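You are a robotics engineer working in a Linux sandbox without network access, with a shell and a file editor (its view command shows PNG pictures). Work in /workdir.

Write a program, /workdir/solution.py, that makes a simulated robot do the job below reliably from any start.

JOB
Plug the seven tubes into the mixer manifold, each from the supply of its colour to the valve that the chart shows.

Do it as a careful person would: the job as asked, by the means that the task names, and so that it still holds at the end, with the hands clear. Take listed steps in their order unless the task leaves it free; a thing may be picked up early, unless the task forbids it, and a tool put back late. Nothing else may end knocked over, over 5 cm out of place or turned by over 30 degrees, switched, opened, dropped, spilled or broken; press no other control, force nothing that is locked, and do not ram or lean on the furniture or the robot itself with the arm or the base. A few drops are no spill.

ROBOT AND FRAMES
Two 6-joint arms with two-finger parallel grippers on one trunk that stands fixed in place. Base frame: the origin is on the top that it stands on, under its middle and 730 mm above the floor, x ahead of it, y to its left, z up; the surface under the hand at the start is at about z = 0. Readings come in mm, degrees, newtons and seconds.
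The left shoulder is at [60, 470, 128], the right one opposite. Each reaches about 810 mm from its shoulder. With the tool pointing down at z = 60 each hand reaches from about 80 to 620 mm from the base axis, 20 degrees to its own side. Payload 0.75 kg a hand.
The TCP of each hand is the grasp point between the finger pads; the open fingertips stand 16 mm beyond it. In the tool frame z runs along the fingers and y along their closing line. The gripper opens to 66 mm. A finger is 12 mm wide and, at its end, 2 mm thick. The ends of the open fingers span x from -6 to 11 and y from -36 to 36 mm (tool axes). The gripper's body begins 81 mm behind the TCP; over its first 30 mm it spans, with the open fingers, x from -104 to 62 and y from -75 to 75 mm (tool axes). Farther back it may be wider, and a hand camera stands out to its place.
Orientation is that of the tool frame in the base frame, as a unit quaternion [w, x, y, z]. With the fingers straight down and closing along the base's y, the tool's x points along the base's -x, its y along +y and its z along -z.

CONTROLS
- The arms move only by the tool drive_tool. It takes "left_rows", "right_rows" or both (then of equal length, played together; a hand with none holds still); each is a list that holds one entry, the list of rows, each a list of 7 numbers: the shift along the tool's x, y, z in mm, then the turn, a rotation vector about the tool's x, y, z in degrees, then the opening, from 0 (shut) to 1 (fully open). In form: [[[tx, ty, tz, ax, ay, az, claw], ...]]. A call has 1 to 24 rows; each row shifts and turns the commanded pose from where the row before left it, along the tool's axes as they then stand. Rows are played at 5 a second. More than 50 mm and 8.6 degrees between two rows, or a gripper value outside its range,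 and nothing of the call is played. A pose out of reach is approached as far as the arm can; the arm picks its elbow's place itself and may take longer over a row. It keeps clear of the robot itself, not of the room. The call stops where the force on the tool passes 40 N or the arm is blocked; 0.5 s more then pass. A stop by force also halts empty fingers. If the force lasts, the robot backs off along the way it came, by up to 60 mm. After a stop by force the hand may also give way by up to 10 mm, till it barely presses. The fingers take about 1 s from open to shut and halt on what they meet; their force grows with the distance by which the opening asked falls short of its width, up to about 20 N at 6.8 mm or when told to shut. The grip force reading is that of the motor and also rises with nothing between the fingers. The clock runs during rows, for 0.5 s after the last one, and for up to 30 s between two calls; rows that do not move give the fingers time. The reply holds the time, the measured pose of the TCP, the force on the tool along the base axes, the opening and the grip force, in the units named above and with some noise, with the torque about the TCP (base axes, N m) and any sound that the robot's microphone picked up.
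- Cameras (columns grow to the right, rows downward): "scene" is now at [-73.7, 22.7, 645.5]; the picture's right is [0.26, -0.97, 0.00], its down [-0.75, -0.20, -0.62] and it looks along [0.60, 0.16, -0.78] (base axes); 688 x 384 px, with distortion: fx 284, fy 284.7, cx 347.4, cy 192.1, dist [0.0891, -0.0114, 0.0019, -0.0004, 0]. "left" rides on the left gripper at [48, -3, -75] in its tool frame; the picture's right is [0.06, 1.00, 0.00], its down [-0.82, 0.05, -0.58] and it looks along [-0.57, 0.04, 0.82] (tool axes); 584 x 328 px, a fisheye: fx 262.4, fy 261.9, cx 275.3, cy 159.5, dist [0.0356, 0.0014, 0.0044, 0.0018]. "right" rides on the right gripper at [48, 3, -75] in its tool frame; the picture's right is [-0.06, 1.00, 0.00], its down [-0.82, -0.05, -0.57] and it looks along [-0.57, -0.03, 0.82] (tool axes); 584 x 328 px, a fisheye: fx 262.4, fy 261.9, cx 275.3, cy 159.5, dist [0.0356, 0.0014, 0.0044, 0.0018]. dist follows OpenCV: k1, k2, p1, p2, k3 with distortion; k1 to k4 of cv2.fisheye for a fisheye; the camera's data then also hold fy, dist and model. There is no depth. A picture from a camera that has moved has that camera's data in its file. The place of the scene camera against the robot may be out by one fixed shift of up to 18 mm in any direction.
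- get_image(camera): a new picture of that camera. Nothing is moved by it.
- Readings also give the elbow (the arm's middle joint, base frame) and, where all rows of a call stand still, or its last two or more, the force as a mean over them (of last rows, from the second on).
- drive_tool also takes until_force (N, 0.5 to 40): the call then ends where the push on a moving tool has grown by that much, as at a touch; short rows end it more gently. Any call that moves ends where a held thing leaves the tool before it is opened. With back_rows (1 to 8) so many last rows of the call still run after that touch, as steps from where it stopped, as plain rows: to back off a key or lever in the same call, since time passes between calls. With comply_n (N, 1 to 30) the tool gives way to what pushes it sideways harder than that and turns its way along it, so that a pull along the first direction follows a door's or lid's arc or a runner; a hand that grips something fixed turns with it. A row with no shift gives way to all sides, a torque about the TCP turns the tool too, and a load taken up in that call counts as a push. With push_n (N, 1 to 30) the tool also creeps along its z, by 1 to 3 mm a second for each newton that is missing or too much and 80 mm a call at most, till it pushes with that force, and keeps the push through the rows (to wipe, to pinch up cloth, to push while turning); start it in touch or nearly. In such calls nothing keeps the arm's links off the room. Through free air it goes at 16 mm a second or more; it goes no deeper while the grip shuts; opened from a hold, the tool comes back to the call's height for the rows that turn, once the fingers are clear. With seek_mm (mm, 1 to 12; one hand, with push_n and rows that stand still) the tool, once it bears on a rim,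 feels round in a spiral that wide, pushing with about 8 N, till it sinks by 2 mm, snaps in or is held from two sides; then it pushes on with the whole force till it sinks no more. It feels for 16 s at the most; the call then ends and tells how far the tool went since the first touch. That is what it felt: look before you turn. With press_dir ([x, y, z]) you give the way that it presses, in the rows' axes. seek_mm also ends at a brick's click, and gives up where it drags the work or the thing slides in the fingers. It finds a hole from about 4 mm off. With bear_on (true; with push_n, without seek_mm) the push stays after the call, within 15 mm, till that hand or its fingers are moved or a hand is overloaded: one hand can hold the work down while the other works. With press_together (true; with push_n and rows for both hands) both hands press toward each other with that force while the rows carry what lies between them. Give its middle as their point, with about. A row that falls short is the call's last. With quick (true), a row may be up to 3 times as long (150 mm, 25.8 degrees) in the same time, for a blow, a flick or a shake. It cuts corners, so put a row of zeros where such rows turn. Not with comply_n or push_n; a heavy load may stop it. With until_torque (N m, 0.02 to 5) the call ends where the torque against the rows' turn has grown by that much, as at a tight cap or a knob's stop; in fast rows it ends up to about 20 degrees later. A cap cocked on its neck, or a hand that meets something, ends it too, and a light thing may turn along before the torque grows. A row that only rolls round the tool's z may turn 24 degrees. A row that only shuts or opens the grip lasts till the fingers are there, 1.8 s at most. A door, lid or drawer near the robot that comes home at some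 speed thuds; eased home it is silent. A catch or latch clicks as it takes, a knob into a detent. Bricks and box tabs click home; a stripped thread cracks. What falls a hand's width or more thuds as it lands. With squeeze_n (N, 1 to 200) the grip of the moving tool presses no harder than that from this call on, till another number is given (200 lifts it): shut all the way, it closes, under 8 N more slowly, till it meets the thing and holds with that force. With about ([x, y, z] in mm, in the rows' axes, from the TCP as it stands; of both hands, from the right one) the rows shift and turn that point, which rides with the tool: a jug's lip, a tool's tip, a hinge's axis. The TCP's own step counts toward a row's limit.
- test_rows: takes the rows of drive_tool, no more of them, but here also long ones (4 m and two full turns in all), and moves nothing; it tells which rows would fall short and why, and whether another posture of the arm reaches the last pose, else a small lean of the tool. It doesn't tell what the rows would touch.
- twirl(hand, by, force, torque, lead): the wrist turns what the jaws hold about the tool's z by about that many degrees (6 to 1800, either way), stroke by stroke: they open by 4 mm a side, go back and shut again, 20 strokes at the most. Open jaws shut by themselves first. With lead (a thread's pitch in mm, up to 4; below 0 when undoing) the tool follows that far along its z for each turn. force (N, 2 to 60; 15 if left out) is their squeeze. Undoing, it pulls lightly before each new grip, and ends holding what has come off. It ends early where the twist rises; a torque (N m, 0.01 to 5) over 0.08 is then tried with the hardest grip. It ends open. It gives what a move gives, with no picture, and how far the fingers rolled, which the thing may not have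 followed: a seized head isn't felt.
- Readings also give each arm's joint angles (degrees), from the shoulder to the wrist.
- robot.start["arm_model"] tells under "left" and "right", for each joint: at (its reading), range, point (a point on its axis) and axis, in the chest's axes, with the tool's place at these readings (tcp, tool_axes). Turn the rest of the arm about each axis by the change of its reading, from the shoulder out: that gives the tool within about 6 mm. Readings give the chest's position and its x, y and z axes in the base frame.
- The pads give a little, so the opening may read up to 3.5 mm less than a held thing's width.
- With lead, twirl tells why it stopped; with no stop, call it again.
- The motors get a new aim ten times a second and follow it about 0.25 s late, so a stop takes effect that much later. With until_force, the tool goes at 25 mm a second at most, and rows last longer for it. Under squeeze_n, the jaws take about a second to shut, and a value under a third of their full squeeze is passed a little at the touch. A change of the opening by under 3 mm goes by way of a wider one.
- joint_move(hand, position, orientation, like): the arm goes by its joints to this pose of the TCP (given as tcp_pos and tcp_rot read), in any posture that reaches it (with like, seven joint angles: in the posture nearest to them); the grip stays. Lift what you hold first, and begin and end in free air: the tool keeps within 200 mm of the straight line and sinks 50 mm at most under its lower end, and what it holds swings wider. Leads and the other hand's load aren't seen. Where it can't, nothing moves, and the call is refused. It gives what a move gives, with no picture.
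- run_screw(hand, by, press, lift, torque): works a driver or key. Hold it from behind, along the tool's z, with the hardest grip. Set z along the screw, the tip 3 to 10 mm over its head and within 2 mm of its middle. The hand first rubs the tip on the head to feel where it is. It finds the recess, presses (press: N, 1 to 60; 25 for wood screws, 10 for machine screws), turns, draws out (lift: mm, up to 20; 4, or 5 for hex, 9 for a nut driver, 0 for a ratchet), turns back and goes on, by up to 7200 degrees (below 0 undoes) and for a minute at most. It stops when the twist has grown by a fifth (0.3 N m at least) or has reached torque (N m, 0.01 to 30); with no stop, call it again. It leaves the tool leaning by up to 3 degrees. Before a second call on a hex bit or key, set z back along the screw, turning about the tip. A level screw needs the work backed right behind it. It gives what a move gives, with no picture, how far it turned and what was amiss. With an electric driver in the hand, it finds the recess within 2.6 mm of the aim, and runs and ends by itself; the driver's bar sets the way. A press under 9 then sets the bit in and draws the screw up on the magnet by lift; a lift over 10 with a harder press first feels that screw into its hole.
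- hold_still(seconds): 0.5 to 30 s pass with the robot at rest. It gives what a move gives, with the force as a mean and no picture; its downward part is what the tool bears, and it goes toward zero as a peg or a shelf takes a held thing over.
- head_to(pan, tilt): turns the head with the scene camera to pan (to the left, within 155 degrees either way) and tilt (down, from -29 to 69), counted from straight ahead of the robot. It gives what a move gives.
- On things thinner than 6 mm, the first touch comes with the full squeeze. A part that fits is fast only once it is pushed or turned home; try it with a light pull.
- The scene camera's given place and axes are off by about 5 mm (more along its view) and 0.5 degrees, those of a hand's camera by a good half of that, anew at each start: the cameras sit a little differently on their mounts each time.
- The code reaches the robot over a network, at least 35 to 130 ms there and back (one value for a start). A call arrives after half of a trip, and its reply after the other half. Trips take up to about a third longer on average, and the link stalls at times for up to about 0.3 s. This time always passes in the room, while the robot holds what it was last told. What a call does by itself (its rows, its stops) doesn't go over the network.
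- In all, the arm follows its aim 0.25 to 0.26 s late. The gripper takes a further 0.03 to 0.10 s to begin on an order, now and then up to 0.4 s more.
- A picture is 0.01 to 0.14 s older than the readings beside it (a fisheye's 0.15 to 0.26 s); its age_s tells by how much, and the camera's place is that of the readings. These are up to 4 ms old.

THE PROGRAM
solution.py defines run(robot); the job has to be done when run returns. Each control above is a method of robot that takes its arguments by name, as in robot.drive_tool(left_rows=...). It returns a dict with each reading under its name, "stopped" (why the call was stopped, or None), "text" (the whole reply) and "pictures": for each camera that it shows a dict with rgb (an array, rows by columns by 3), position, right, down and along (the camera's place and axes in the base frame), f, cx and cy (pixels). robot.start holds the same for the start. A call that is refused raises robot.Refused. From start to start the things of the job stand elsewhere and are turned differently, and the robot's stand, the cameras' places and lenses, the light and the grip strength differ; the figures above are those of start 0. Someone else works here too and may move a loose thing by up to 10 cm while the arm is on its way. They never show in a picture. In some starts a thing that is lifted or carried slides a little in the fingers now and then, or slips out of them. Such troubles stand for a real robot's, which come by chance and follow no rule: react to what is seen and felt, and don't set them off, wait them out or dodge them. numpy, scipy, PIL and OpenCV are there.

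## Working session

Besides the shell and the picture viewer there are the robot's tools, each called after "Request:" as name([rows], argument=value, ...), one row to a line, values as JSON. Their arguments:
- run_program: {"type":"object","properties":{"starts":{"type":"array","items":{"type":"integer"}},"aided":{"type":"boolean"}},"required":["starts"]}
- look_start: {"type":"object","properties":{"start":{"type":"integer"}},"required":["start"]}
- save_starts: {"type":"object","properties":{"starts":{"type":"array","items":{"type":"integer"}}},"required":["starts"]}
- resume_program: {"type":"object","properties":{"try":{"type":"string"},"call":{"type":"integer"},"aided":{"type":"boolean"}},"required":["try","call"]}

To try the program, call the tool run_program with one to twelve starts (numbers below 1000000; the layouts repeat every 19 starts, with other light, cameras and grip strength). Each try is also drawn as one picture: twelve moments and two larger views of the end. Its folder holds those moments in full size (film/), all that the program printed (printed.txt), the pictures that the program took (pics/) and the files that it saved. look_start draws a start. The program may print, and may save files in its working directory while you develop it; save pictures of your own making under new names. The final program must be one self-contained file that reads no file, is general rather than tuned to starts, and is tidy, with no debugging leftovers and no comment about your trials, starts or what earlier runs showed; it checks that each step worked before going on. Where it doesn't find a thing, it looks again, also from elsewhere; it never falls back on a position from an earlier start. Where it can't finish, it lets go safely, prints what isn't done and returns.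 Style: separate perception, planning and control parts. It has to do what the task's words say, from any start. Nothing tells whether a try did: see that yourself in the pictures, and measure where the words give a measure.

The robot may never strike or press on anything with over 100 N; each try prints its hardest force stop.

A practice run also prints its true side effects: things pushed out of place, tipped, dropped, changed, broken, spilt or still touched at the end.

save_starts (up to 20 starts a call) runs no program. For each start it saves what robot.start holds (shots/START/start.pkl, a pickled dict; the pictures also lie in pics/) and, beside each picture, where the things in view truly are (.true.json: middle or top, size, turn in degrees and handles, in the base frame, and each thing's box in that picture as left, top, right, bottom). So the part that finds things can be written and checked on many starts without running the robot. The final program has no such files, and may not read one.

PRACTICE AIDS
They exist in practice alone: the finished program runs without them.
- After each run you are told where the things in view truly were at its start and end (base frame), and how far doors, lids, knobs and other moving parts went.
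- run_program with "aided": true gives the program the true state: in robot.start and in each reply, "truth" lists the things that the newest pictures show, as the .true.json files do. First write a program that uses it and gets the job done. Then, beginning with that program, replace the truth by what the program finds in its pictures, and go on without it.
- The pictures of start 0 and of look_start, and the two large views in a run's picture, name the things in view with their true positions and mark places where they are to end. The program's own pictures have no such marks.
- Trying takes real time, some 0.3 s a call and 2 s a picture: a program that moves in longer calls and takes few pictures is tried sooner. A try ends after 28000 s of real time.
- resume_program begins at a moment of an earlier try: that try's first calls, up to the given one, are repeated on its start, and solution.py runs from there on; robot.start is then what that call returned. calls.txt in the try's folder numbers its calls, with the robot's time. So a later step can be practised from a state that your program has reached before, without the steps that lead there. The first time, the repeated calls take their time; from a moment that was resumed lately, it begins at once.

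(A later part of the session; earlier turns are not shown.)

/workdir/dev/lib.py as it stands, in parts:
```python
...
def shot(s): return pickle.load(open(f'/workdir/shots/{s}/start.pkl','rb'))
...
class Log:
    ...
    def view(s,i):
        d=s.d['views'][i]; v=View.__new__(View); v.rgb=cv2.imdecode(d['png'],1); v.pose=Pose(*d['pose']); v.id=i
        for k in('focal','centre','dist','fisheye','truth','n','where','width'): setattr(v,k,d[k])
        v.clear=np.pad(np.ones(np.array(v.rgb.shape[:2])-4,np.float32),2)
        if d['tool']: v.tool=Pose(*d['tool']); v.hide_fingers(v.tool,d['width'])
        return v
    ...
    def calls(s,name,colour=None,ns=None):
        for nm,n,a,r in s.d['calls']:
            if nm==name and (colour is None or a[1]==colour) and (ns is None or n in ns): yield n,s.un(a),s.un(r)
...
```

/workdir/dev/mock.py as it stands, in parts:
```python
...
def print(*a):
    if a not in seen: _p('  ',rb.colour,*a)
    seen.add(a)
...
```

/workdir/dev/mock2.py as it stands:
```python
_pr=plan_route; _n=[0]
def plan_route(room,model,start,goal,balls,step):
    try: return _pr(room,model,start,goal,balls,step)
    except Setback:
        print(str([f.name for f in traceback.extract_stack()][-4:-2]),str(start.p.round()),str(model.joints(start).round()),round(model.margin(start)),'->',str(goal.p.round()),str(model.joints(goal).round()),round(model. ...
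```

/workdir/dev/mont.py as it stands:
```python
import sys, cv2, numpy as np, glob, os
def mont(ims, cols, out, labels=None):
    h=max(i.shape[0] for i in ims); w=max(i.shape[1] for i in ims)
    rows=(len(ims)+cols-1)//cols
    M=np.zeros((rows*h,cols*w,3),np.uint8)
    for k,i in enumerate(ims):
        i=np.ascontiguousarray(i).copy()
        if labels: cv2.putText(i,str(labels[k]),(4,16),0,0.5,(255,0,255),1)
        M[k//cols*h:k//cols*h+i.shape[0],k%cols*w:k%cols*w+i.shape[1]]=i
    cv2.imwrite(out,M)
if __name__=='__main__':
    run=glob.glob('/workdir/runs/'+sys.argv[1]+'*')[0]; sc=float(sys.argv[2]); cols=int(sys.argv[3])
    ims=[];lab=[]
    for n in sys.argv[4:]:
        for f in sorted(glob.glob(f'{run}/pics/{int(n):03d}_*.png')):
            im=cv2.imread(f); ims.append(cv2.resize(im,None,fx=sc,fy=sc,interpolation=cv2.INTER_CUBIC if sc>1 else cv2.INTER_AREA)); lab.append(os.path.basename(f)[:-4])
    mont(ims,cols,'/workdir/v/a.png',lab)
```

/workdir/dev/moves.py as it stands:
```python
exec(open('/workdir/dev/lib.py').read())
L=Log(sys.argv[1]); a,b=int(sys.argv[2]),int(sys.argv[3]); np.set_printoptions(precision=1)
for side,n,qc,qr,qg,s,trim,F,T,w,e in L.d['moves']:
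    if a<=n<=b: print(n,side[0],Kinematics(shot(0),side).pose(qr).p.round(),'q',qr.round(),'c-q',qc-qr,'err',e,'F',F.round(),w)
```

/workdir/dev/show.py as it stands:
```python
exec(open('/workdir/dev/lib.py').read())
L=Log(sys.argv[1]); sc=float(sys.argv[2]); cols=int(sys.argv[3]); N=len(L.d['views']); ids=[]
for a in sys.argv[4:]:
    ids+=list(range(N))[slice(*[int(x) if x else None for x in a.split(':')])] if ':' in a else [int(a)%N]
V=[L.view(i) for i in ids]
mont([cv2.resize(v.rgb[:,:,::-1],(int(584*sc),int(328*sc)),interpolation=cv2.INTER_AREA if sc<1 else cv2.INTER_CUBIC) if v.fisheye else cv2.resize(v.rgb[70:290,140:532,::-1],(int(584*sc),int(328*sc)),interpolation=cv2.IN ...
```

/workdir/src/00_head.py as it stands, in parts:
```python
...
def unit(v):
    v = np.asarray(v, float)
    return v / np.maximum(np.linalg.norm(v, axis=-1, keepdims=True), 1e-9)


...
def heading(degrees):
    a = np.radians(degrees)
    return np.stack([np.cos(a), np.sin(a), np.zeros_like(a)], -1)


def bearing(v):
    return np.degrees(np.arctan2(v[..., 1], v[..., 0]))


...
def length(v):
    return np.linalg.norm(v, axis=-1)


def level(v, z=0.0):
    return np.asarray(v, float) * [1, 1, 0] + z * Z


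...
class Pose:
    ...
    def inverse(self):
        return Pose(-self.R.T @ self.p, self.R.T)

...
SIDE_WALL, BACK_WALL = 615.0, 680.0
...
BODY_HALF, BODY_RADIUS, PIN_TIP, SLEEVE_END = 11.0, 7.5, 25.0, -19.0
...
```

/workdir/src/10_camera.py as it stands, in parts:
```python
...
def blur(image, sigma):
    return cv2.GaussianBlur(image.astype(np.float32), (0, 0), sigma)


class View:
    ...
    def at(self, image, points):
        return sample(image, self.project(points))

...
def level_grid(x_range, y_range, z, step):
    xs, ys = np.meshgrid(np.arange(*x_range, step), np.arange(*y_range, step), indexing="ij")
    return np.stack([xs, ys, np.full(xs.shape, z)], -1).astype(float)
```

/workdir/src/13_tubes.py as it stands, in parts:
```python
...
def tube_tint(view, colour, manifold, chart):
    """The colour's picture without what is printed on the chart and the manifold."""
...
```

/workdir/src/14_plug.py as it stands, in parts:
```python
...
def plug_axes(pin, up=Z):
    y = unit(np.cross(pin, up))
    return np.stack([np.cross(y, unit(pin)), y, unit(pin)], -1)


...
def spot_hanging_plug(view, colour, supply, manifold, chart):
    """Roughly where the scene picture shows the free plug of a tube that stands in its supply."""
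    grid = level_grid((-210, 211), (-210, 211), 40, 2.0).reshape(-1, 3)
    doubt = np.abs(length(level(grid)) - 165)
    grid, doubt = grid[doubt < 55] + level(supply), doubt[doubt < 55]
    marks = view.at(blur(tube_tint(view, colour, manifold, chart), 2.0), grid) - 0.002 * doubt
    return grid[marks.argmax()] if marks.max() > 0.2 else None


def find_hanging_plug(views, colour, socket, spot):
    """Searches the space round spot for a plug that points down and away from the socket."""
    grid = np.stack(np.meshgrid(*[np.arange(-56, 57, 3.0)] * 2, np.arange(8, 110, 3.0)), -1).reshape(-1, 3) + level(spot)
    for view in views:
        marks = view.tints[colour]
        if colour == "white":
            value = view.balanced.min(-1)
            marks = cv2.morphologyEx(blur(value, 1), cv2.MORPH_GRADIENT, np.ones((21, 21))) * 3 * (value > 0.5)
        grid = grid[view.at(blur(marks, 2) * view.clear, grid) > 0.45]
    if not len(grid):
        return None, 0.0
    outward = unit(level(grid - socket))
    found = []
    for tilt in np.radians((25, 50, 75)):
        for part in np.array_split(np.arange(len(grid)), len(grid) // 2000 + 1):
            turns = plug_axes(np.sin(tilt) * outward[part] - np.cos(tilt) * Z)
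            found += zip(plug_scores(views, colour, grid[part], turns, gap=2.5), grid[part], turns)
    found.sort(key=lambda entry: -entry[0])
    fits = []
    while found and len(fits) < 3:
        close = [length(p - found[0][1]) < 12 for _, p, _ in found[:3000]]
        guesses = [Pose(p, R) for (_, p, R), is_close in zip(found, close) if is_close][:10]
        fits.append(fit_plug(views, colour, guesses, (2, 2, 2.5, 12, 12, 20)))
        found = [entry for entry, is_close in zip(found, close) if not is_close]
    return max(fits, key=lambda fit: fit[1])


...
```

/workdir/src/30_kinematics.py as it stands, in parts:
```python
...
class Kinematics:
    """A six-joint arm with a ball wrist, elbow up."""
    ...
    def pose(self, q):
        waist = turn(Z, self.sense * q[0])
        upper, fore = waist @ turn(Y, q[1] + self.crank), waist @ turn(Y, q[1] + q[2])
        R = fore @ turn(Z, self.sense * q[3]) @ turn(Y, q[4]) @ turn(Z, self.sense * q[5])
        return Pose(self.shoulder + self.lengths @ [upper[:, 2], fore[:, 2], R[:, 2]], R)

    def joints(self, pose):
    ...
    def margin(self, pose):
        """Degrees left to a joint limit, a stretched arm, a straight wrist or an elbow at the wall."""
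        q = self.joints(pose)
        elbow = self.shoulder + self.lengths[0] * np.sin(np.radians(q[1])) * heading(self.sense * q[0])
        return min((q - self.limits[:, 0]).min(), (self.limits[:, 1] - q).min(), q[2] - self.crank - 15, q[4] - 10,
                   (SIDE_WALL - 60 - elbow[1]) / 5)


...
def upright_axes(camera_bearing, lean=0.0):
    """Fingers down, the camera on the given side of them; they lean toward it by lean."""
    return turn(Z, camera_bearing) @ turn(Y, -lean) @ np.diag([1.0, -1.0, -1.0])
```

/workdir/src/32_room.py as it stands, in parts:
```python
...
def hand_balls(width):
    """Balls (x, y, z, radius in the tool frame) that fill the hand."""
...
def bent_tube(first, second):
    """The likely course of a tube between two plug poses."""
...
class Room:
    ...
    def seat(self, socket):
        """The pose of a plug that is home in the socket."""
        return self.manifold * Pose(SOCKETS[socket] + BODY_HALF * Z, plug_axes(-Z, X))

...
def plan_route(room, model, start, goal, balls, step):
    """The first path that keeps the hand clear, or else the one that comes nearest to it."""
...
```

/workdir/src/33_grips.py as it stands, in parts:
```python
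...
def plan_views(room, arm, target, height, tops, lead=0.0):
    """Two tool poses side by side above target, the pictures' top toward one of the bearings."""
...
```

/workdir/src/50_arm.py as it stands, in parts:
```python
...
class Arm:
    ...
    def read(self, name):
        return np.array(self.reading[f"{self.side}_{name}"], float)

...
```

```bash
cd /workdir; cat dev/mock.py; ls runs/017_start9; ls runs/017_start9/film; ls dev
```

```text
exec(open('/workdir/dev/lib.py').read())
import traceback,time
real={}; exec(open('/workdir/dev/lib.py').read(),real); R=dict(rooms())
class Refused(Exception): pass
class Robot:
    Refused=Refused
    def __init__(s,n):
        s.start=shot(n); s.r=dict(s.start); s.t=0; s.K={k:Kinematics(s.start,k) for k in('left','right')}; s.p={k:tcp(s.start,k) for k in s.K}; s.held=None; s.worst={}
    def get_image(s,camera): return s.start
    def head_to(s,**k): pass
    def hold_still(s,seconds): s.t+=seconds; return s.r
    def note(s,k,v):
        if v<s.worst.get(k,(1e9,))[0]: s.worst[k]=(round(float(v)),[f.name for f in traceback.extract_stack() if hasattr(Job,f.name)][-1],s.colour[:3])
    def drive_tool(s,**k):
        side='left' if 'left_rows' in k else 'right'; rows=k[side+'_rows'][0]; P=[]
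        for r in rows:
            assert length(r[:3])<=50 and length(r[3:6])<=8.6
            s.p[side]=s.p[side]*Pose(np.array(r[:3]),turn_by(r[3:6])); P.append(s.p[side]); s.note('m',s.K[side].margin(s.p[side]))
        b=hand_balls(rows[-1][6]*66); s.t>8 and s.note('c',W.clearances(P,b[b[:,3]>10])[0].min())
        s.t+=.2*len(rows)+.6; p=s.p[side]; w=rows[-1][6]*66
        if w<2 and not s.held:
            c=s.colour if w<.5 else min(T,key=lambda c:length(T[c]-p(17*Z)).min()); s.held=(c,side,p.local(T[c]))
        if w>2 and s.held and s.held[1]==side: T[s.held[0]]=level(p(s.held[2]),4) if s.r[side+'_width']<9 else T[s.held[0]]+1e4; s.held=None
        s.r=dict(s.r); s.r.update({side+'_tcp_pos':p.p,side+'_tcp_rot':np.roll(Rotation.from_matrix(p.R).as_quat(),1),side+'_width':w if w>2 else 5 if w>.5 else 13.7,'stopped':None,'text':'heard: snap'})
        return s.r
def tb(c): return Tube(c,T[c].copy(),np.ones(len(T[c])))
find_manifold=lambda *a: W.manifold; track_manifold=lambda *a: W.manifold; read_chart=lambda v:(W.chart,W.valves); name_colours=lambda s:COLOURS
find_tube=lambda v,c,*a: tb(c); trace_tube=lambda v,c,*a: tb(c); still_there=lambda *a:True
fit_plug=lambda v,c,g,*a:(g[0],1); plug_scores=lambda *a,**k:[1]; lies_on=lambda a,b:False
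def hang(sup): return Pose(level(sup,47)+161*heading(AZ),plug_axes(heading(AZ)-Z))
spot_hanging_plug=lambda v,c,sup,*a: hang(sup).p; find_hanging_plug=lambda v,c,sup,*a:(hang(sup),1)
if os.path.exists('/workdir/dev/mock2.py'): exec(open('/workdir/dev/mock2.py').read())
_c=Job.connect
def conn(s,c):
    global AZ; AZ=rng.uniform(170,235); rb.colour=c
    try: _c(s,c)
    except Setback as e: _p('  FAIL',c,round(AZ),e); s.room.plugged[s.room.socket_of(c,0)]=c; T[c]+=1e4; s.room.courses.pop(c,None)
Job.connect=conn
_p=print; seen=set()
def print(*a):
    if a not in seen: _p('  ',rb.colour,*a)
    seen.add(a)
for n in map(int,sys.argv[1:]):
    if n not in R: continue
    rng=np.random.default_rng(n+int(os.environ.get('SEED',0))); W=R[n]; v=View(shot(n)['pictures']['scene']); T={}; seen.clear()
    tr=json.load(open(f'/workdir/shots/{n}/pics/000_scene.true.json')); tr=tr if isinstance(tr,list) else tr['things']
    for c in COLOURS:
        P=[np.array(t['centre']) for t in tr if t['name']==c+' plug']
        if len(P)==2: m=(P[0]+P[1])/2; u=unit(P[1]-P[0]); T[c]=np.linspace(m-119*u,m+119*u,120)-3*Z
        else:
            t=real['find_tube'](v,c,W.manifold,W.chart); T[c]=t.points if t else np.linspace([250,450,4],[488,450,4],120)
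    rb=Robot(n); rb.colour=''; t0=time.time(); job=Job(rb)
    try: job.run()
    except Setback as e: _p('  FAIL',e,[f.name for f in traceback.extract_tb(e.__traceback__)])
    _p(n,'t',round(rb.t),'cpu',round(time.time()-t0),rb.worst)
calls.txt
film
film.png
log.pkl
pics
printed.txt
solution.py
00_0s.png
01_33s.png
02_88s.png
03_128s.png
04_187s.png
05_262s.png
06_382s.png
07_511s.png
08_598s.png
09_659s.png
10_705s.png
11_729s.png
base0.py
build.sh
c1.py
cal.pkl
cam0.py
dbg.py
e1.py
e2.py
e3.py
e4.py
e5.py
e6.py
e7.py
ex0.py
kin0.py
last.sh
lib.py
mock.py
mock.sh
mock2.py
mont.py
moves.py
rooms.pkl
rooms.py
show.py
sol.pkl
sum.sh
t1.py
t10.py
t11.py
t12.py
t13.py
t14.py
t2.py
t3.py
t4.py
t5.py
t6.py
t7.py
t8.py
t9.py
x1.py
x2.py
x3.py
```

```bash
cd /workdir; grep -n -e yellow -e SETBACK -e hanging runs/017_start9/printed.txt | cut -c1-200 | tail -30; python3 - <<'E'
exec(open('/workdir/dev/lib.py').read())
L=Log('017_start9')
for i,v in enumerate(L.d['views']):
    if v['n']>395: print(i,v['n'],v['where'])
E
```

```text
17:[40 73] lies_on ('yellow', 'red', False)
30:[93 149] find_hanging_plug az 197 dist 160 z 53 score 0.82 
49:[170 275] find_hanging_plug az 164 dist 164 z 44 score 0.79 
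69:[253 394] find_hanging_plug az 164 dist 161 z 48 score 0.76 err [3.9 3.6 0.3] tilt 50/48
86:[335 526] find_hanging_plug az 166 dist 159 z 54 score 0.70 err [3.8 3.1 1.6] tilt 47/49
94:[366 572] plan_carry yellow grip [338.9 515.3  17. ] z [  0.   0. -10.] release [180.4 137.5  23. ] over 120
95:[381 600] fit_plug [87, 88] yellow [185.3 253.    8.5] pin [ 0.9 10.   0.2] score 0.69 err [2.6 4.  0.6] tilt 91/92
96:[384 605] fit_plug [87, 88, 89] yellow [185.3 252.2   8.7] pin [0.8 9.9 0.6] score 0.70 err [2.6 3.2 0.9] tilt 94/92
97:[388 609] find_held_plug [90] yellow [ 1.   0.2 14.4] slant 40.5 score 0.54 err [3.1 3.8 0.5] tilt 93/93
99:[392 620] find_held_plug [91] yellow [ 1.   0.3 14.8] slant 41.7 score 0.56 err [2.8 6.9 0.9] tilt 9/8
101:[394 622] find_held_plug [92] yellow [-0.   0.3 15.7] slant 40.4 score 0.53 err [3.2 6.3 0.1] tilt 1/1
103:[410 646] find_hanging_plug az 179 dist 172 z 96 score 0.35 err [-13.3 -17.1 -14.4] tilt 74/66
104:[413 651] fit_plug [94, 95, 96] yellow [204.3 229.3  90.9] pin [-9.3  1.5 -3.3] score 0.30 err [-15.5  -2.3 -21.1] tilt 71/67
105:[413 651] SETBACK ['run', 'connect', 'plug_valve', 'hover'] the yellow plug has moved [  43.3    2.1    0.   107.8   20.1   88.6 -142.9]
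106:Trying again, as the yellow plug has moved.
107:[421 667] find_hanging_plug az 169 dist 181 z 82 score 0.49 err [-16.8  12.2 -29.5] tilt 50/66
108:[424 672] fit_plug [98, 99, 100] yellow [203.7 256.2  81.5] pin [-7.   2.7 -6.6] score 0.33 err [-19.4  -1.9 -29.4] tilt 49/66
109:[424 672] SETBACK ['run', 'connect', 'plug_valve', 'hover'] the yellow plug has moved [  64.4   -5.6    0.   117.3   -5.9   81.5 -121.3]
110:Trying again, as the yellow plug has moved.
111:[429 684] SETBACK ['look_at', 'travel', 'follow', 'play'] the left arm fell short: out of reach [-40.3 -67.7   0.  160.7  58.   93.9  39.4]
113:[432 692] SETBACK ['look_at', 'travel', 'follow', 'play'] the left arm fell short: out of reach [-40.9 -67.3   0.  160.6  57.4  94.4  39.1]
115:[436 701] SETBACK ['look_at', 'travel', 'follow', 'play'] the left arm fell short: out of reach [-40.5 -68.2   0.  160.8  58.   94.   39.8]
117:[440 709] SETBACK ['look_at', 'travel', 'follow', 'play'] the left arm fell short: out of reach [-39.6 -67.1   0.  160.6  57.   93.5  39.5]
119:[443 717] SETBACK ['look_at', 'travel', 'follow', 'play'] the left arm fell short: out of reach [-41.4 -67.1   0.  160.6  57.3  94.9  38.6]
121:[447 725] SETBACK ['look_at', 'travel', 'follow', 'play'] the left arm fell short: out of reach [-38.1 -68.2   0.  160.9  57.9  92.3  41. ]
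123:[448 729] SETBACK ['run', 'run', 'run', 'connect'] the yellow tube could not be connected [ -2.8 -22.7   0.   93.6   3.1 109.6  -5.3]
124:[448 729] [('run', 1530), ('connect', 1520)] Setback('the yellow tube could not be connected')
93 405 ['run', 'connect', 'plug_valve']
94 408 ['connect', 'plug_valve', 'look_at']
95 410 ['connect', 'plug_valve', 'look_at']
96 413 ['connect', 'plug_valve', 'hover']
97 416 ['run', 'connect', 'plug_valve']
98 419 ['connect', 'plug_valve', 'look_at']
99 421 ['connect', 'plug_valve', 'look_at']
100 424 ['connect', 'plug_valve', 'hover']
101 427 ['run', 'connect', 'plug_valve']
102 431 ['run', 'connect', 'plug_valve']
103 434 ['run', 'connect', 'plug_valve']
104 438 ['run', 'connect', 'plug_valve']
105 442 ['run', 'connect', 'plug_valve']
106 445 ['run', 'connect', 'plug_valve']
```

```bash
cd /workdir; python3 dev/moves.py 017_start1 190 232; grep -n -e plan_carry runs/017_start1/printed.txt
```

```text
190 l [281. 487. 331.] q [ -3. -23.  93.  -2. 109.  -7.] c-q [ 0.1 -0.3 -0.7  0.1  0.3  0.4] err [-3.5 -0.6  2. ] F [ 1.  0. -3.] 27.7
192 l [282. 369. 170.] q [  9.  -7. 114.  19.  95.  15.] c-q [ 0.4  0.3  0.3  0.5 -0.4  0.1] err [-0.1  1.6 -0.1] F [ 1. -0.  2.] 65.9
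194 l [303. 310. 170.] q [ 26.   5.  99.  12. 102.  38.] c-q [ 0.3  0.3 -0.6  0.3  0.2  0.1] err [ 0.   2.1 -0. ] F [-3.  1. -1.] 65.9
197 l [322. 368.  66.] q [  14.  -10.  136.   14.   47. -161.] c-q [ 0.4 -0.4  0.3  0.3 -0.7  0.2] err [-0.7  1.8  3. ] F [ 4. -0. -1.] 20.3
199 l [325. 359.  31.] q [  16.   -4.  138.   15.   39. -162.] c-q [ 0.4  0.9  0.1  0.9 -0.3 -0.6] err [-0.3  1.3 -1. ] F [0. 1. 2.] 20.3
200 l [326. 355.  18.] q [  17.   -2.  138.   17.   36. -163.] c-q [ 0.8  1.9  0.3  1.1 -1.5 -0.7] err [0.1 1.6 5.3] F [-13.   8.  30.] 21.4
202 l [327. 353.  19.] q [  17.   -2.  138.   17.   35. -162.] c-q [-0.2  0.3  0.   0.1 -0.  -0.4] err [ 0.4 -0.9  1.6] F [ 2. -4.  3.] 29.2
203 l [321. 369.  67.] q [  14.  -11.  136.   14.   47. -160.] c-q [ 0.6 -0.5 -0.9  0.1 -0.1  0.4] err [-2.   3.3  1.4] F [ 0.  1. -3.] 30.4
205 l [284. 489. 329.] q [ -3. -23.  93.  -2. 109.  -7.] c-q [ 0.2  0.2 -0.5  0.2 -0.   0. ] err [-1.1  1.1 -0.4] F [-2.  0. -3.] 30.4
207 l [280. 371. 170.] q [  9.  -8. 115.  19.  95.  15.] c-q [ 0.6  0.2  0.3  0.4 -0.5 -0.1] err [-0.4  1.9 -0.2] F [-0.  0.  2.] 66.1
209 l [300. 312. 170.] q [ 26.   5. 100.  12. 102.  39.] c-q [ 0.4  0.2 -0.7  0.2  0.  -0.3] err [-0.8  2.5 -0.6] F [-3.  2. -1.] 66.1
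212 l [317. 371.  65.] q [  14.  -12.  137.   13.   47. -159.] c-q [ 0.6 -0.2  0.1  0.7 -0.8 -0.3] err [-1.7  3.8  2.6] F [ 3. -1.  0.] 20.0
214 l [321. 362.  30.] q [  16.   -5.  138.   15.   39. -160.] c-q [ 1.1  0.6  0.1  0.7 -0.9 -0.3] err [-0.3  2.5 -2. ] F [0. 1. 3.] 20.0
215 l [322. 356.  17.] q [  17.   -2.  139.   16.   35. -160.] c-q [ 1.1  1.8  0.1  1.3 -1.7 -1.5] err [-0.7  1.4  5. ] F [-12.   8.  31.] 21.2
217 l [322. 353.  19.] q [  17.   -3.  139.   17.   35. -160.] c-q [-0.3  0.3 -0.1 -0.1  0.2  0. ] err [ 0.2 -1.8  1.3] F [ 2. -5.  5.] 28.3
218 l [317. 370.  67.] q [  14.  -11.  136.   13.   47. -158.] c-q [ 0.3 -0.7 -0.7  0.  -0.1  0.3] err [-1.5  2.   1. ] F [ 0. -1. -3.] 29.9
220 l [283. 489. 329.] q [ -3. -23.  93.  -2. 109.  -7.] c-q [ 0.4  0.2 -0.4 -0.2 -0.3  0.2] err [-1.7  0.9  0.3] F [-2. -0. -3.] 29.9
222 l [280. 372. 169.] q [  9.  -8. 115.  19.  95.  15.] c-q [ 0.4  0.1  0.3  0.5 -0.5 -0.2] err [-0.4  1.6 -0.7] F [-0.  1.  2.] 65.9
224 l [301. 313. 171.] q [ 25.   5. 100.  11. 102.  38.] c-q [ 0.4  0.3 -0.6  0.2  0.1 -0.2] err [-0.2  2.1  0.1] F [-3.  2. -2.] 65.9
227 l [349. 364.  67.] q [  22.   -1.  124.   -3.   56. -147.] c-q [ 0.1 -0.8  0.2  0.4 -0.6 -0.6] err [-1.1  2.6  1.1] F [ 3. -2. -0.] 19.8
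229 l [349. 362.  33.] q [  22.    3.  127.   -3.   50. -146.] c-q [ 0.3  0.5  0.1  0.5 -0.6 -0.6] err [-0.9  1.3 -0.7] F [ 1. -1.  1.] 19.8
230 l [349. 361.  16.] q [  22.    6.  128.   -3.   46. -146.] c-q [ 0.4  0.9  0.1  0.5 -1.  -0.8] err [-0.5  0.5  2.3] F [-4.  1. 12.] 19.3
231 l [350. 358.  16.] q [  22.    6.  127.   -3.   46. -146.] c-q [-0.2  0.8  0.3  0.4 -0.6 -0.5] err [ 0.5 -3.1  2.2] F [-3. -2. 12.] 4.9
232 l [351. 362. 194.] q [  22.   -9.  107.   -3.   82. -146.] c-q [ 0.2 -1.  -0.5  0.4 -0.2 -0.5] err [ 0.1 -0.9  0.6] F [ 0. -1. -3.] 4.9
20:[40 76] plan_carry red grip [297.6 491.7  17. ] z [  0.   0. -10.] release [182.3 122.3  23. ] over 126
39:[119 206] plan_carry blue grip [403.1 -28.9  17. ] z [  0.   0. -10.] release [177.9 116.9  23.2] over 120
57:[195 332] plan_carry orange grip [322.2 349.4  16.5] z [ 0.8 -2.3 -9.7] release [175.7 160.6  22.5] over 144
61:[210 356] plan_carry orange grip [318.3 350.4  16.5] z [ 0.8 -2.3 -9.7] release [175.1 160.6  22.5] over 144
65:[225 382] plan_carry orange grip [344.2 356.8  17. ] z [  0.   0. -10.] release [180.8 184.4  23. ] over 168
84:[313 518] plan_carry green grip [325.5  -2.2  17. ] z [  0.   0. -10.] release [191.4 111.6  22.3] over 120
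101:[393 649] plan_carry yellow grip [287.4 504.   17. ] z [  0.   0. -10.] release [176.7 136.8  23. ] over 120
122:[483 797] plan_carry white grip [499. -93.  17.] z [  0.   0. -10.] release [177.3 136.9  23.2] over 120
139:[565 938] plan_carry brown grip [459.1 432.   17. ] z [  0.   0. -10.] release [180.7 141.5  23. ] over 120
```

```bash
cd /workdir; python3 dev/show.py 017_start9 1 3 93 94 95 96 97 101; cp v/a.png v/b.png; python3 - <<'E'
exec(open('/workdir/dev/lib.py').read())
L=Log('017_start1')
print([(i,v['n']) for i,v in enumerate(L.d['views']) if 188<v['n']<230])
E
```

```text
[(47, 191), (48, 193), (49, 195), (50, 198), (51, 206), (52, 208), (53, 210), (54, 213), (55, 221), (56, 223), (57, 225), (58, 228)]
```

View /workdir/v/b.png

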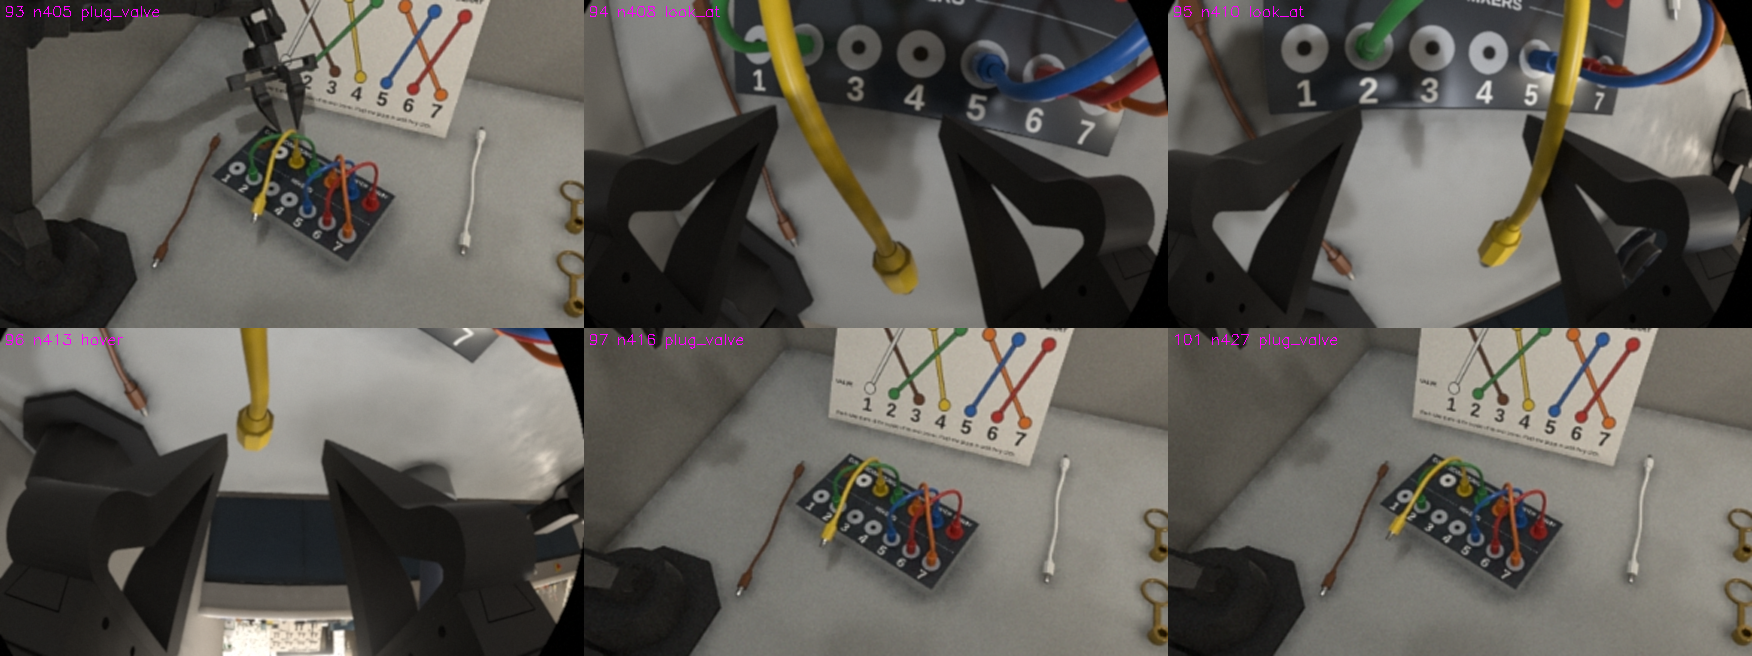

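```bash
cd /workdir; python3 dev/show.py 017_start1 1 3 47 48 49 50 54 58
```

```text
(no output)
```

View /workdir/v/a.png

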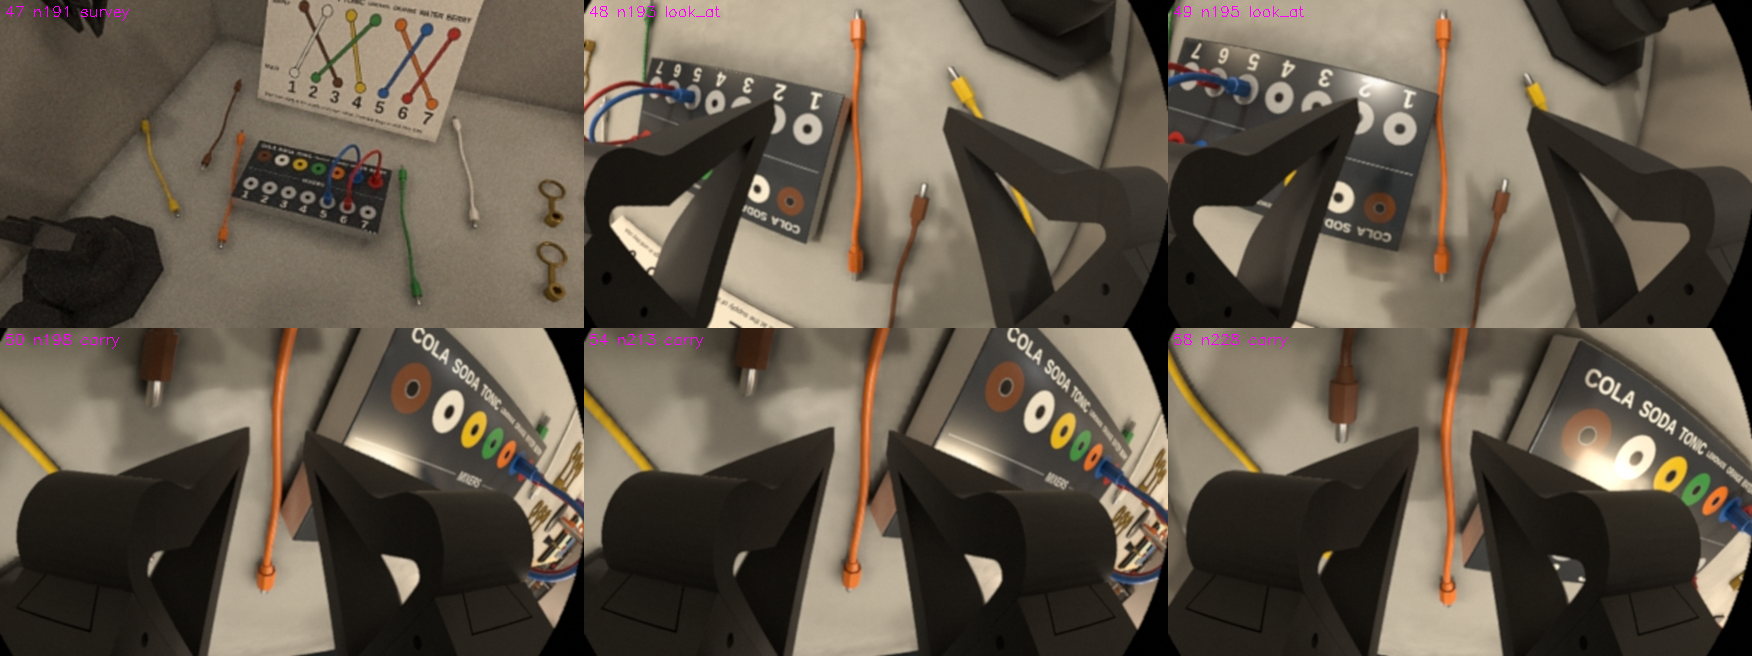

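```bash
cd /workdir; python3 dev/moves.py 017_start9 422 432; grep -A12 '^429' runs/017_start9/calls.txt | cut -c1-400 | head -5; python3 - <<'E'
exec(open('/workdir/dev/lib.py').read())
K=Kinematics(shot(0),'left'); print(K.limits, K.lengths, K.crank, K.shoulder)
for d in sorted(glob.glob('runs/01[4-7]_*')):
    try: L=Log(os.path.basename(d))
    except Exception as e: continue
    Q=np.array([m[3] for m in L.d['moves'] if m[0]=='left'])
    print(L.name, Q.min(0).round(), Q.max(0).round())
E
```

```text
422 l [192. 234. 159.] q [  65.   -6.  112.   -5.   88. -122.] c-q [ 0.  -0.7  0.2  0.4 -0.2 -0.1] err [-0.6  3.   2. ] F [ 1. -3. -0.] 37.5
423 l [192. 241. 128.] q [  64.   -6.  117.   -6.   82. -121.] c-q [-0.5  0.6  0.   0.5 -0.3 -0.3] err [-1.2  1.6  0.5] F [-0. -0.  2.] 37.5
426 l [279. 470. 332.] q [ -3. -23.  93.   3. 110.  -6.] c-q [ 0.1 -0.6 -0.2 -0.1 -0.   0.6] err [-2.9 -1.2  3.5] F [ 1.  0. -2.] 37.5
430 l [281. 470. 325.] q [ -2. -23.  94.   3. 109.  -5.] c-q [-0.1  0.2 -1.1  0.1  0.4 -0.3] err [-0.5 -0.8 -3.4] F [-2.  0. -3.] 65.5
429 684.4 s joint_move
430 688.2 s drive_tool
431 688.3 s get_image
432 692.2 s drive_tool
433 695.8 s drive_tool
[[-175.  175.]
 [-104.   70.]
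 [   2.  178.]
 [-175.  175.]
 [-105.  126.]
 [-175.  175.]] [305.84 299.97 199.72] 11.241670011944088 [ 60. 470. 128.]
014_start0 [  -3.  -24.   40.  -74.   34. -141.] [ 79.  48. 135.  55. 119. 167.]
014_start1 [  -6.  -29.   15.  -71.   28. -137.] [ 86.  62. 141.  70. 123. 168.]
014_start3 [ -12.  -24.   67.  -62.   33. -127.] [ 75.  28. 135.  48. 110. 152.]
014_start5 [  -7.  -23.   90.  -56.   41. -110.] [ 83.  15. 145.  55. 113. 137.]
015_start0 [  -3.  -24.   67.  -62.   37. -118.] [ 83.  30. 135.  53. 118. 167.]
015_start1 [  -3.  -24.   18.  -61.   33. -151.] [ 83.  62. 140.  51. 122. 160.]
015_start3 [  -3.  -24.   67.  -61.   32. -127.] [ 90.  28. 135.  48. 112. 160.]
015_start5 [  -3.  -24.   71.  -51.   41. -145.] [ 91.  25. 137.  55. 117. 167.]
016_start0 [  -3.  -24.   67.  -61.   38. -118.] [ 67.  28. 135.  49. 110. 127.]
016_start1 [  -3.  -24.   79.  -61.   41. -120.] [ 72.  21. 141.  50. 110. 128.]
016_start3 [  -3.  -24.   67.  -61.   33. -127.] [ 63.  28. 135.  49. 110. 121.]
016_start5 [  -3.  -23.   90.  -56.   42. -110.] [ 83.  15. 146.  55. 110. 137.]
017_start0 [  -9.  -24.   46.  -94.   38. -163.] [ 78.  52. 146.  49. 111. 167.]
017_start1 [  -9.  -44.   43.  -79.   35. -163.] [ 87.  43. 146.  50. 113. 169.]
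017_start3 [ -33.  -81.   53.  -97.   32. -165.] [ 90.  49. 168.  65. 110. 167.]
017_start9 [ -23.  -31.   34.  -86.   43. -166.] [ 90.  55. 150.  57. 112. 164.]
```

```bash
cd /workdir; python3 - <<'E'
exec(open('/workdir/dev/lib.py').read())
K=Kinematics(shot(0),'left')
L=Log('017_start3')
for m in L.d['moves']:
    if m[0]=='left' and m[3][2]>150: print(m[1],m[3].round(),K.pose(m[3]).p.round())
L=Log('017_start9')
n,a,r=list(L.calls('plan_carry'))[-1]; room=a[0]
room.plugged={tuple(k) if not isinstance(k,tuple) else k:v for k,v in room.plugged.items()}
sup=room.seat((0,2)); v=L.view(101); spot=spot_hanging_plug(v,'yellow',sup.p,room.manifold,room.chart); print(sup.p,spot)
room.courses['yellow']=bent_tube(sup, Pose(spot, plug_axes(unit(level(spot - sup.p)) - Z)))
class A: model=K; goal=Pose(np.array([280.0, 480, 330]),upright_axes(180)); w=L.view(100); mount=w.tool.inverse()*w.pose
T=plan_views(room,A,spot,190,bearing(sup.p - spot) + np.array([-40, 0, 40]))
for t in T: print(t.p,K.joints(t),K.margin(t))
for p in plan_route(room,K,A.goal,T[0],hand_balls(66),30): print(p.p.round(),K.joints(p).round(),(p.p-200*p.R[:,2]-K.shoulder).round())
E
```

```text
588 [ 10. -81. 168.  36.  39.  99.] [217. 367. 155.]
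590 [-33. -41. 160.  65.  71.  58.] [260. 395. 146.]
[381.9  221.55  43.61] [265.9  295.55  40.  ]
[175.27 360.25 157.61] [-67.92 -73.33 165.68  54.72 114.74  32.43] 11.258267443605604
[230.68 372.46 148.87] [-28.74 -37.77 157.    58.25  80.68  51.04] 21.001269352087718
[276. 468. 319.] [ -3. -23.  96.   4. 109.   4.] [221.  11. 390.]
[272. 457. 307.] [ -3. -24.  99.   8. 108.  10.] [220.  13. 377.]
[267. 446. 296.] [ -4. -26. 103.  12. 106.  15.] [216.  15. 363.]
[261. 436. 284.] [ -5. -27. 107.  16. 104.  21.] [210.  19. 349.]
[255. 426. 273.] [ -6. -29. 111.  20. 102.  25.] [201.  23. 333.]
[248. 416. 261.] [ -8. -32. 116.  24.  99.  29.] [190.  26. 316.]
[241. 408. 250.] [-10. -34. 121.  28.  96.  32.] [177.  30. 299.]
[234. 400. 238.] [-12. -37. 126.  31.  93.  35.] [161.  33. 281.]
[226. 392. 227.] [-14. -41. 132.  35.  91.  38.] [144.  36. 261.]
[218. 385. 215.] [-17. -45. 137.  40.  89.  39.] [125.  38. 241.]
[210. 379. 204.] [-20. -49. 143.  44.  88.  41.] [104.  39. 221.]
[201. 373. 192.] [-25. -54. 149.  48.  88.  42.] [ 82.  38. 199.]
[193. 368. 181.] [-32. -60. 155.  51.  90.  42.] [ 58.  36. 177.]
[184. 364. 169.] [-43. -67. 160.  55.  96.  41.] [ 35.  33. 154.]
[175. 360. 158.] [-68. -73. 166.  55. 115.  32.] [ 11.  27. 131.]
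```

```bash
cd /workdir; python3 - <<'E'
import re
def sub(f,a,b):
    s=open(f).read(); assert s.count(a)==1,(f,a,s.count(a)); open(f,'w').write(s.replace(a,b))
sub('src/14_plug.py','''    grid = level_grid((-210, 211), (-210, 211), 40, 2.0).reshape(-1, 3)
    doubt = np.abs(length(level(grid)) - 165)
    grid, doubt = grid[doubt < 55] + level(supply), doubt[doubt < 55]
    marks = view.at(blur(tube_tint(view, colour, manifold, chart), 2.0), grid) - 0.002 * doubt
    return grid[marks.argmax()] if marks.max() > 0.2 else None
''','''    way, rise, beyond = (c.ravel() for c in np.meshgrid(np.arange(360.0), np.radians(np.arange(-18, 33)), range(-40, 41, 10)))
    grid = supply + 20 * Z + (163 + beyond[:, None]) * (np.cos(rise)[:, None] * heading(way) + np.outer(np.sin(rise), Z))
    marks = view.at(blur(tube_tint(view, colour, manifold, chart), 2.0), grid)
    marks -= 0.002 * np.abs(beyond) + 0.0006 * np.abs(grid[:, 2] - supply[2])
    return grid[marks.argmax()] if marks.max() > 0.2 else None
''')
sub('src/14_plug.py','''    grid = np.stack(np.meshgrid(*[np.arange(-56, 57, 3.0)] * 2, np.arange(8, 110, 3.0)), -1).reshape(-1, 3) + level(spot)
''','''    across, heights = np.arange(-56, 57, 3.0), np.arange(max(spot[2] - 70, BODY_RADIUS), spot[2] + 60, 3.0)
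    grid = np.stack(np.meshgrid(across, across, heights), -1).reshape(-1, 3) + level(spot)
''')
sub('src/30_kinematics.py','''        """Degrees left to a joint limit, a stretched arm, a straight wrist or an elbow at the wall."""
        q = self.joints(pose)
        elbow = self.shoulder + self.lengths[0] * np.sin(np.radians(q[1])) * heading(self.sense * q[0])
        return min((q - self.limits[:, 0]).min(), (self.limits[:, 1] - q).min(), q[2] - self.crank - 15, q[4] - 10,
                   (SIDE_WALL - 60 - elbow[1]) / 5)
''','''        """Degrees left to a joint limit, a stretched or folded arm, a straight wrist or the wall."""
        q = self.joints(pose)
        elbow = self.shoulder + self.lengths[0] * np.sin(np.radians(q[1])) * heading(self.sense * q[0])
        wrist = pose.p - self.lengths[2] * pose.R[:, 2]
        return min((q - self.limits[:, 0]).min(), (self.limits[:, 1] - q).min(), q[2] - self.crank - 15, 162 - q[2],
                   q[4] - 10, (SIDE_WALL - 60 - elbow[1]) / 5, (length(level(wrist - self.shoulder)) - 60) / 3)
''')
E
cat > dev/t15.py <<'E'
exec(open('/workdir/dev/lib.py').read())
for d in sorted(glob.glob('runs/%s_*'%sys.argv[1])):
    L=Log(os.path.basename(d)); rooms_=[(n,a[0]) for n,a,r in L.calls('plan_carry')]
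    for n,a,r in L.calls('find_hanging_plug'):
        views,c,sup,spot0=a; room=[x for m,x in rooms_ if m<n][-1]; sc=L.view(views[0].id-1)
        spot=spot_hanging_plug(sc,c,sup,room.manifold,room.chart); pl,s=find_hanging_plug(views,c,sup,spot)
        print(L.name,c,spot.round(),'spot err',(spot-pl.p).round(),'vs old',(pl.p-r[0].p).round(),round(s,2))
E
python3 dev/t15.py 017
```

```text
017_start0 red [284.  85.  47.] spot err [-2.  1.  2.] vs old [-0. -0.  0.] 0.79
017_start0 blue [283. 114.  40.] spot err [-0. -0. 11.] vs old [-0. -0.  0.] 0.82
017_start0 orange [281. 141.  49.] spot err [-1.  2. -1.] vs old [-0. -0. -0.] 0.75
017_start0 orange [280. 132.  75.] spot err [-18.  -5.  32.] vs old [ 0.  0. -0.] 0.76
017_start0 green [338. 296.  39.] spot err [13. -1. -3.] vs old [ 0. -0.  1.] 0.76
017_start0 yellow [293. 277.  49.] spot err [ 0.  1. -3.] vs old [-0.  0. -0.] 0.76
017_start0 white [279. 263.  41.] spot err [3. 2. 1.] vs old [ 0. -0.  0.] 0.73
017_start0 brown [282. 329.  52.] spot err [-1. -1.  5.] vs old [-0.  0. -0.] 0.85
017_start1 red [216.  35.  55.] spot err [-2.  0.  8.] vs old [-0.  0.  0.] 0.83
017_start1 blue [213. 104.  44.] spot err [ 2. -1.  4.] vs old [-0. -0. -1.] 0.78
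017_start1 orange [211. 136.  50.] spot err [1. 0. 1.] vs old [ 0.  0. -0.] 0.71
017_start1 green [209. 191.  41.] spot err [-1. -1.  6.] vs old [ 0.  0. -0.] 0.71
017_start1 yellow [212. 245.  98.] spot err [ 7.  4. -8.] vs old [-0.  0. -0.] 0.72
017_start1 yellow [227. 293.  41.] spot err [ 7.  4. -9.] vs old [-0. -0. -0.] 0.77
017_start1 white [207. 233.  44.] spot err [ 1.  2. -5.] vs old [ 0. -0.  0.] 0.64
017_start1 brown [203. 285.  61.] spot err [-2. -3.  9.] vs old [-0.  0. -0.] 0.81
017_start3 red [276.  40.  54.] spot err [-2.  0.  6.] vs old [-0.  0.  0.] 0.85
017_start3 blue [281. 141.  37.] spot err [ 6.  1. -4.] vs old [ 0. -0.  1.] 0.83
017_start3 orange [283. 174.  58.] spot err [-3. -3. 10.] vs old [ 0. -0.  0.] 0.77
017_start3 green [287. 166.  59.] spot err [-3. -2.  9.] vs old [-0.  0.  0.] 0.74
017_start3 yellow [300. 229. 115.] spot err [ 5.  1. -2.] vs old [-0. -0. -0.] 0.86
017_start3 white [298. 276.  40.] spot err [3. 0. 3.] vs old [ 0.  0. -0.] 0.75
017_start3 brown [302. 322.  56.] spot err [ 1.  0. -2.] vs old [0. 0. 0.] 0.6
017_start9 red [189.  28.  52.] spot err [-2. -2. -1.] vs old [-0. -0.  0.] 0.81
017_start9 blue [199. 157.  41.] spot err [ 3.  1. -2.] vs old [-0.  0. -0.] 0.79
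017_start9 orange [208. 193.  44.] spot err [-0.  0. -4.] vs old [ 0. -0. -0.] 0.76
017_start9 green [213. 219.  64.] spot err [-5. -4. 10.] vs old [0. 0. 0.] 0.7
017_start9 yellow [228. 215. 117.] spot err [ 42. -10.  44.] vs old [-24.  -1. -23.] 0.53
017_start9 yellow [227. 236. 112.] spot err [ 58. -25.  48.] vs old [-36.   5. -19.] 0.59
```

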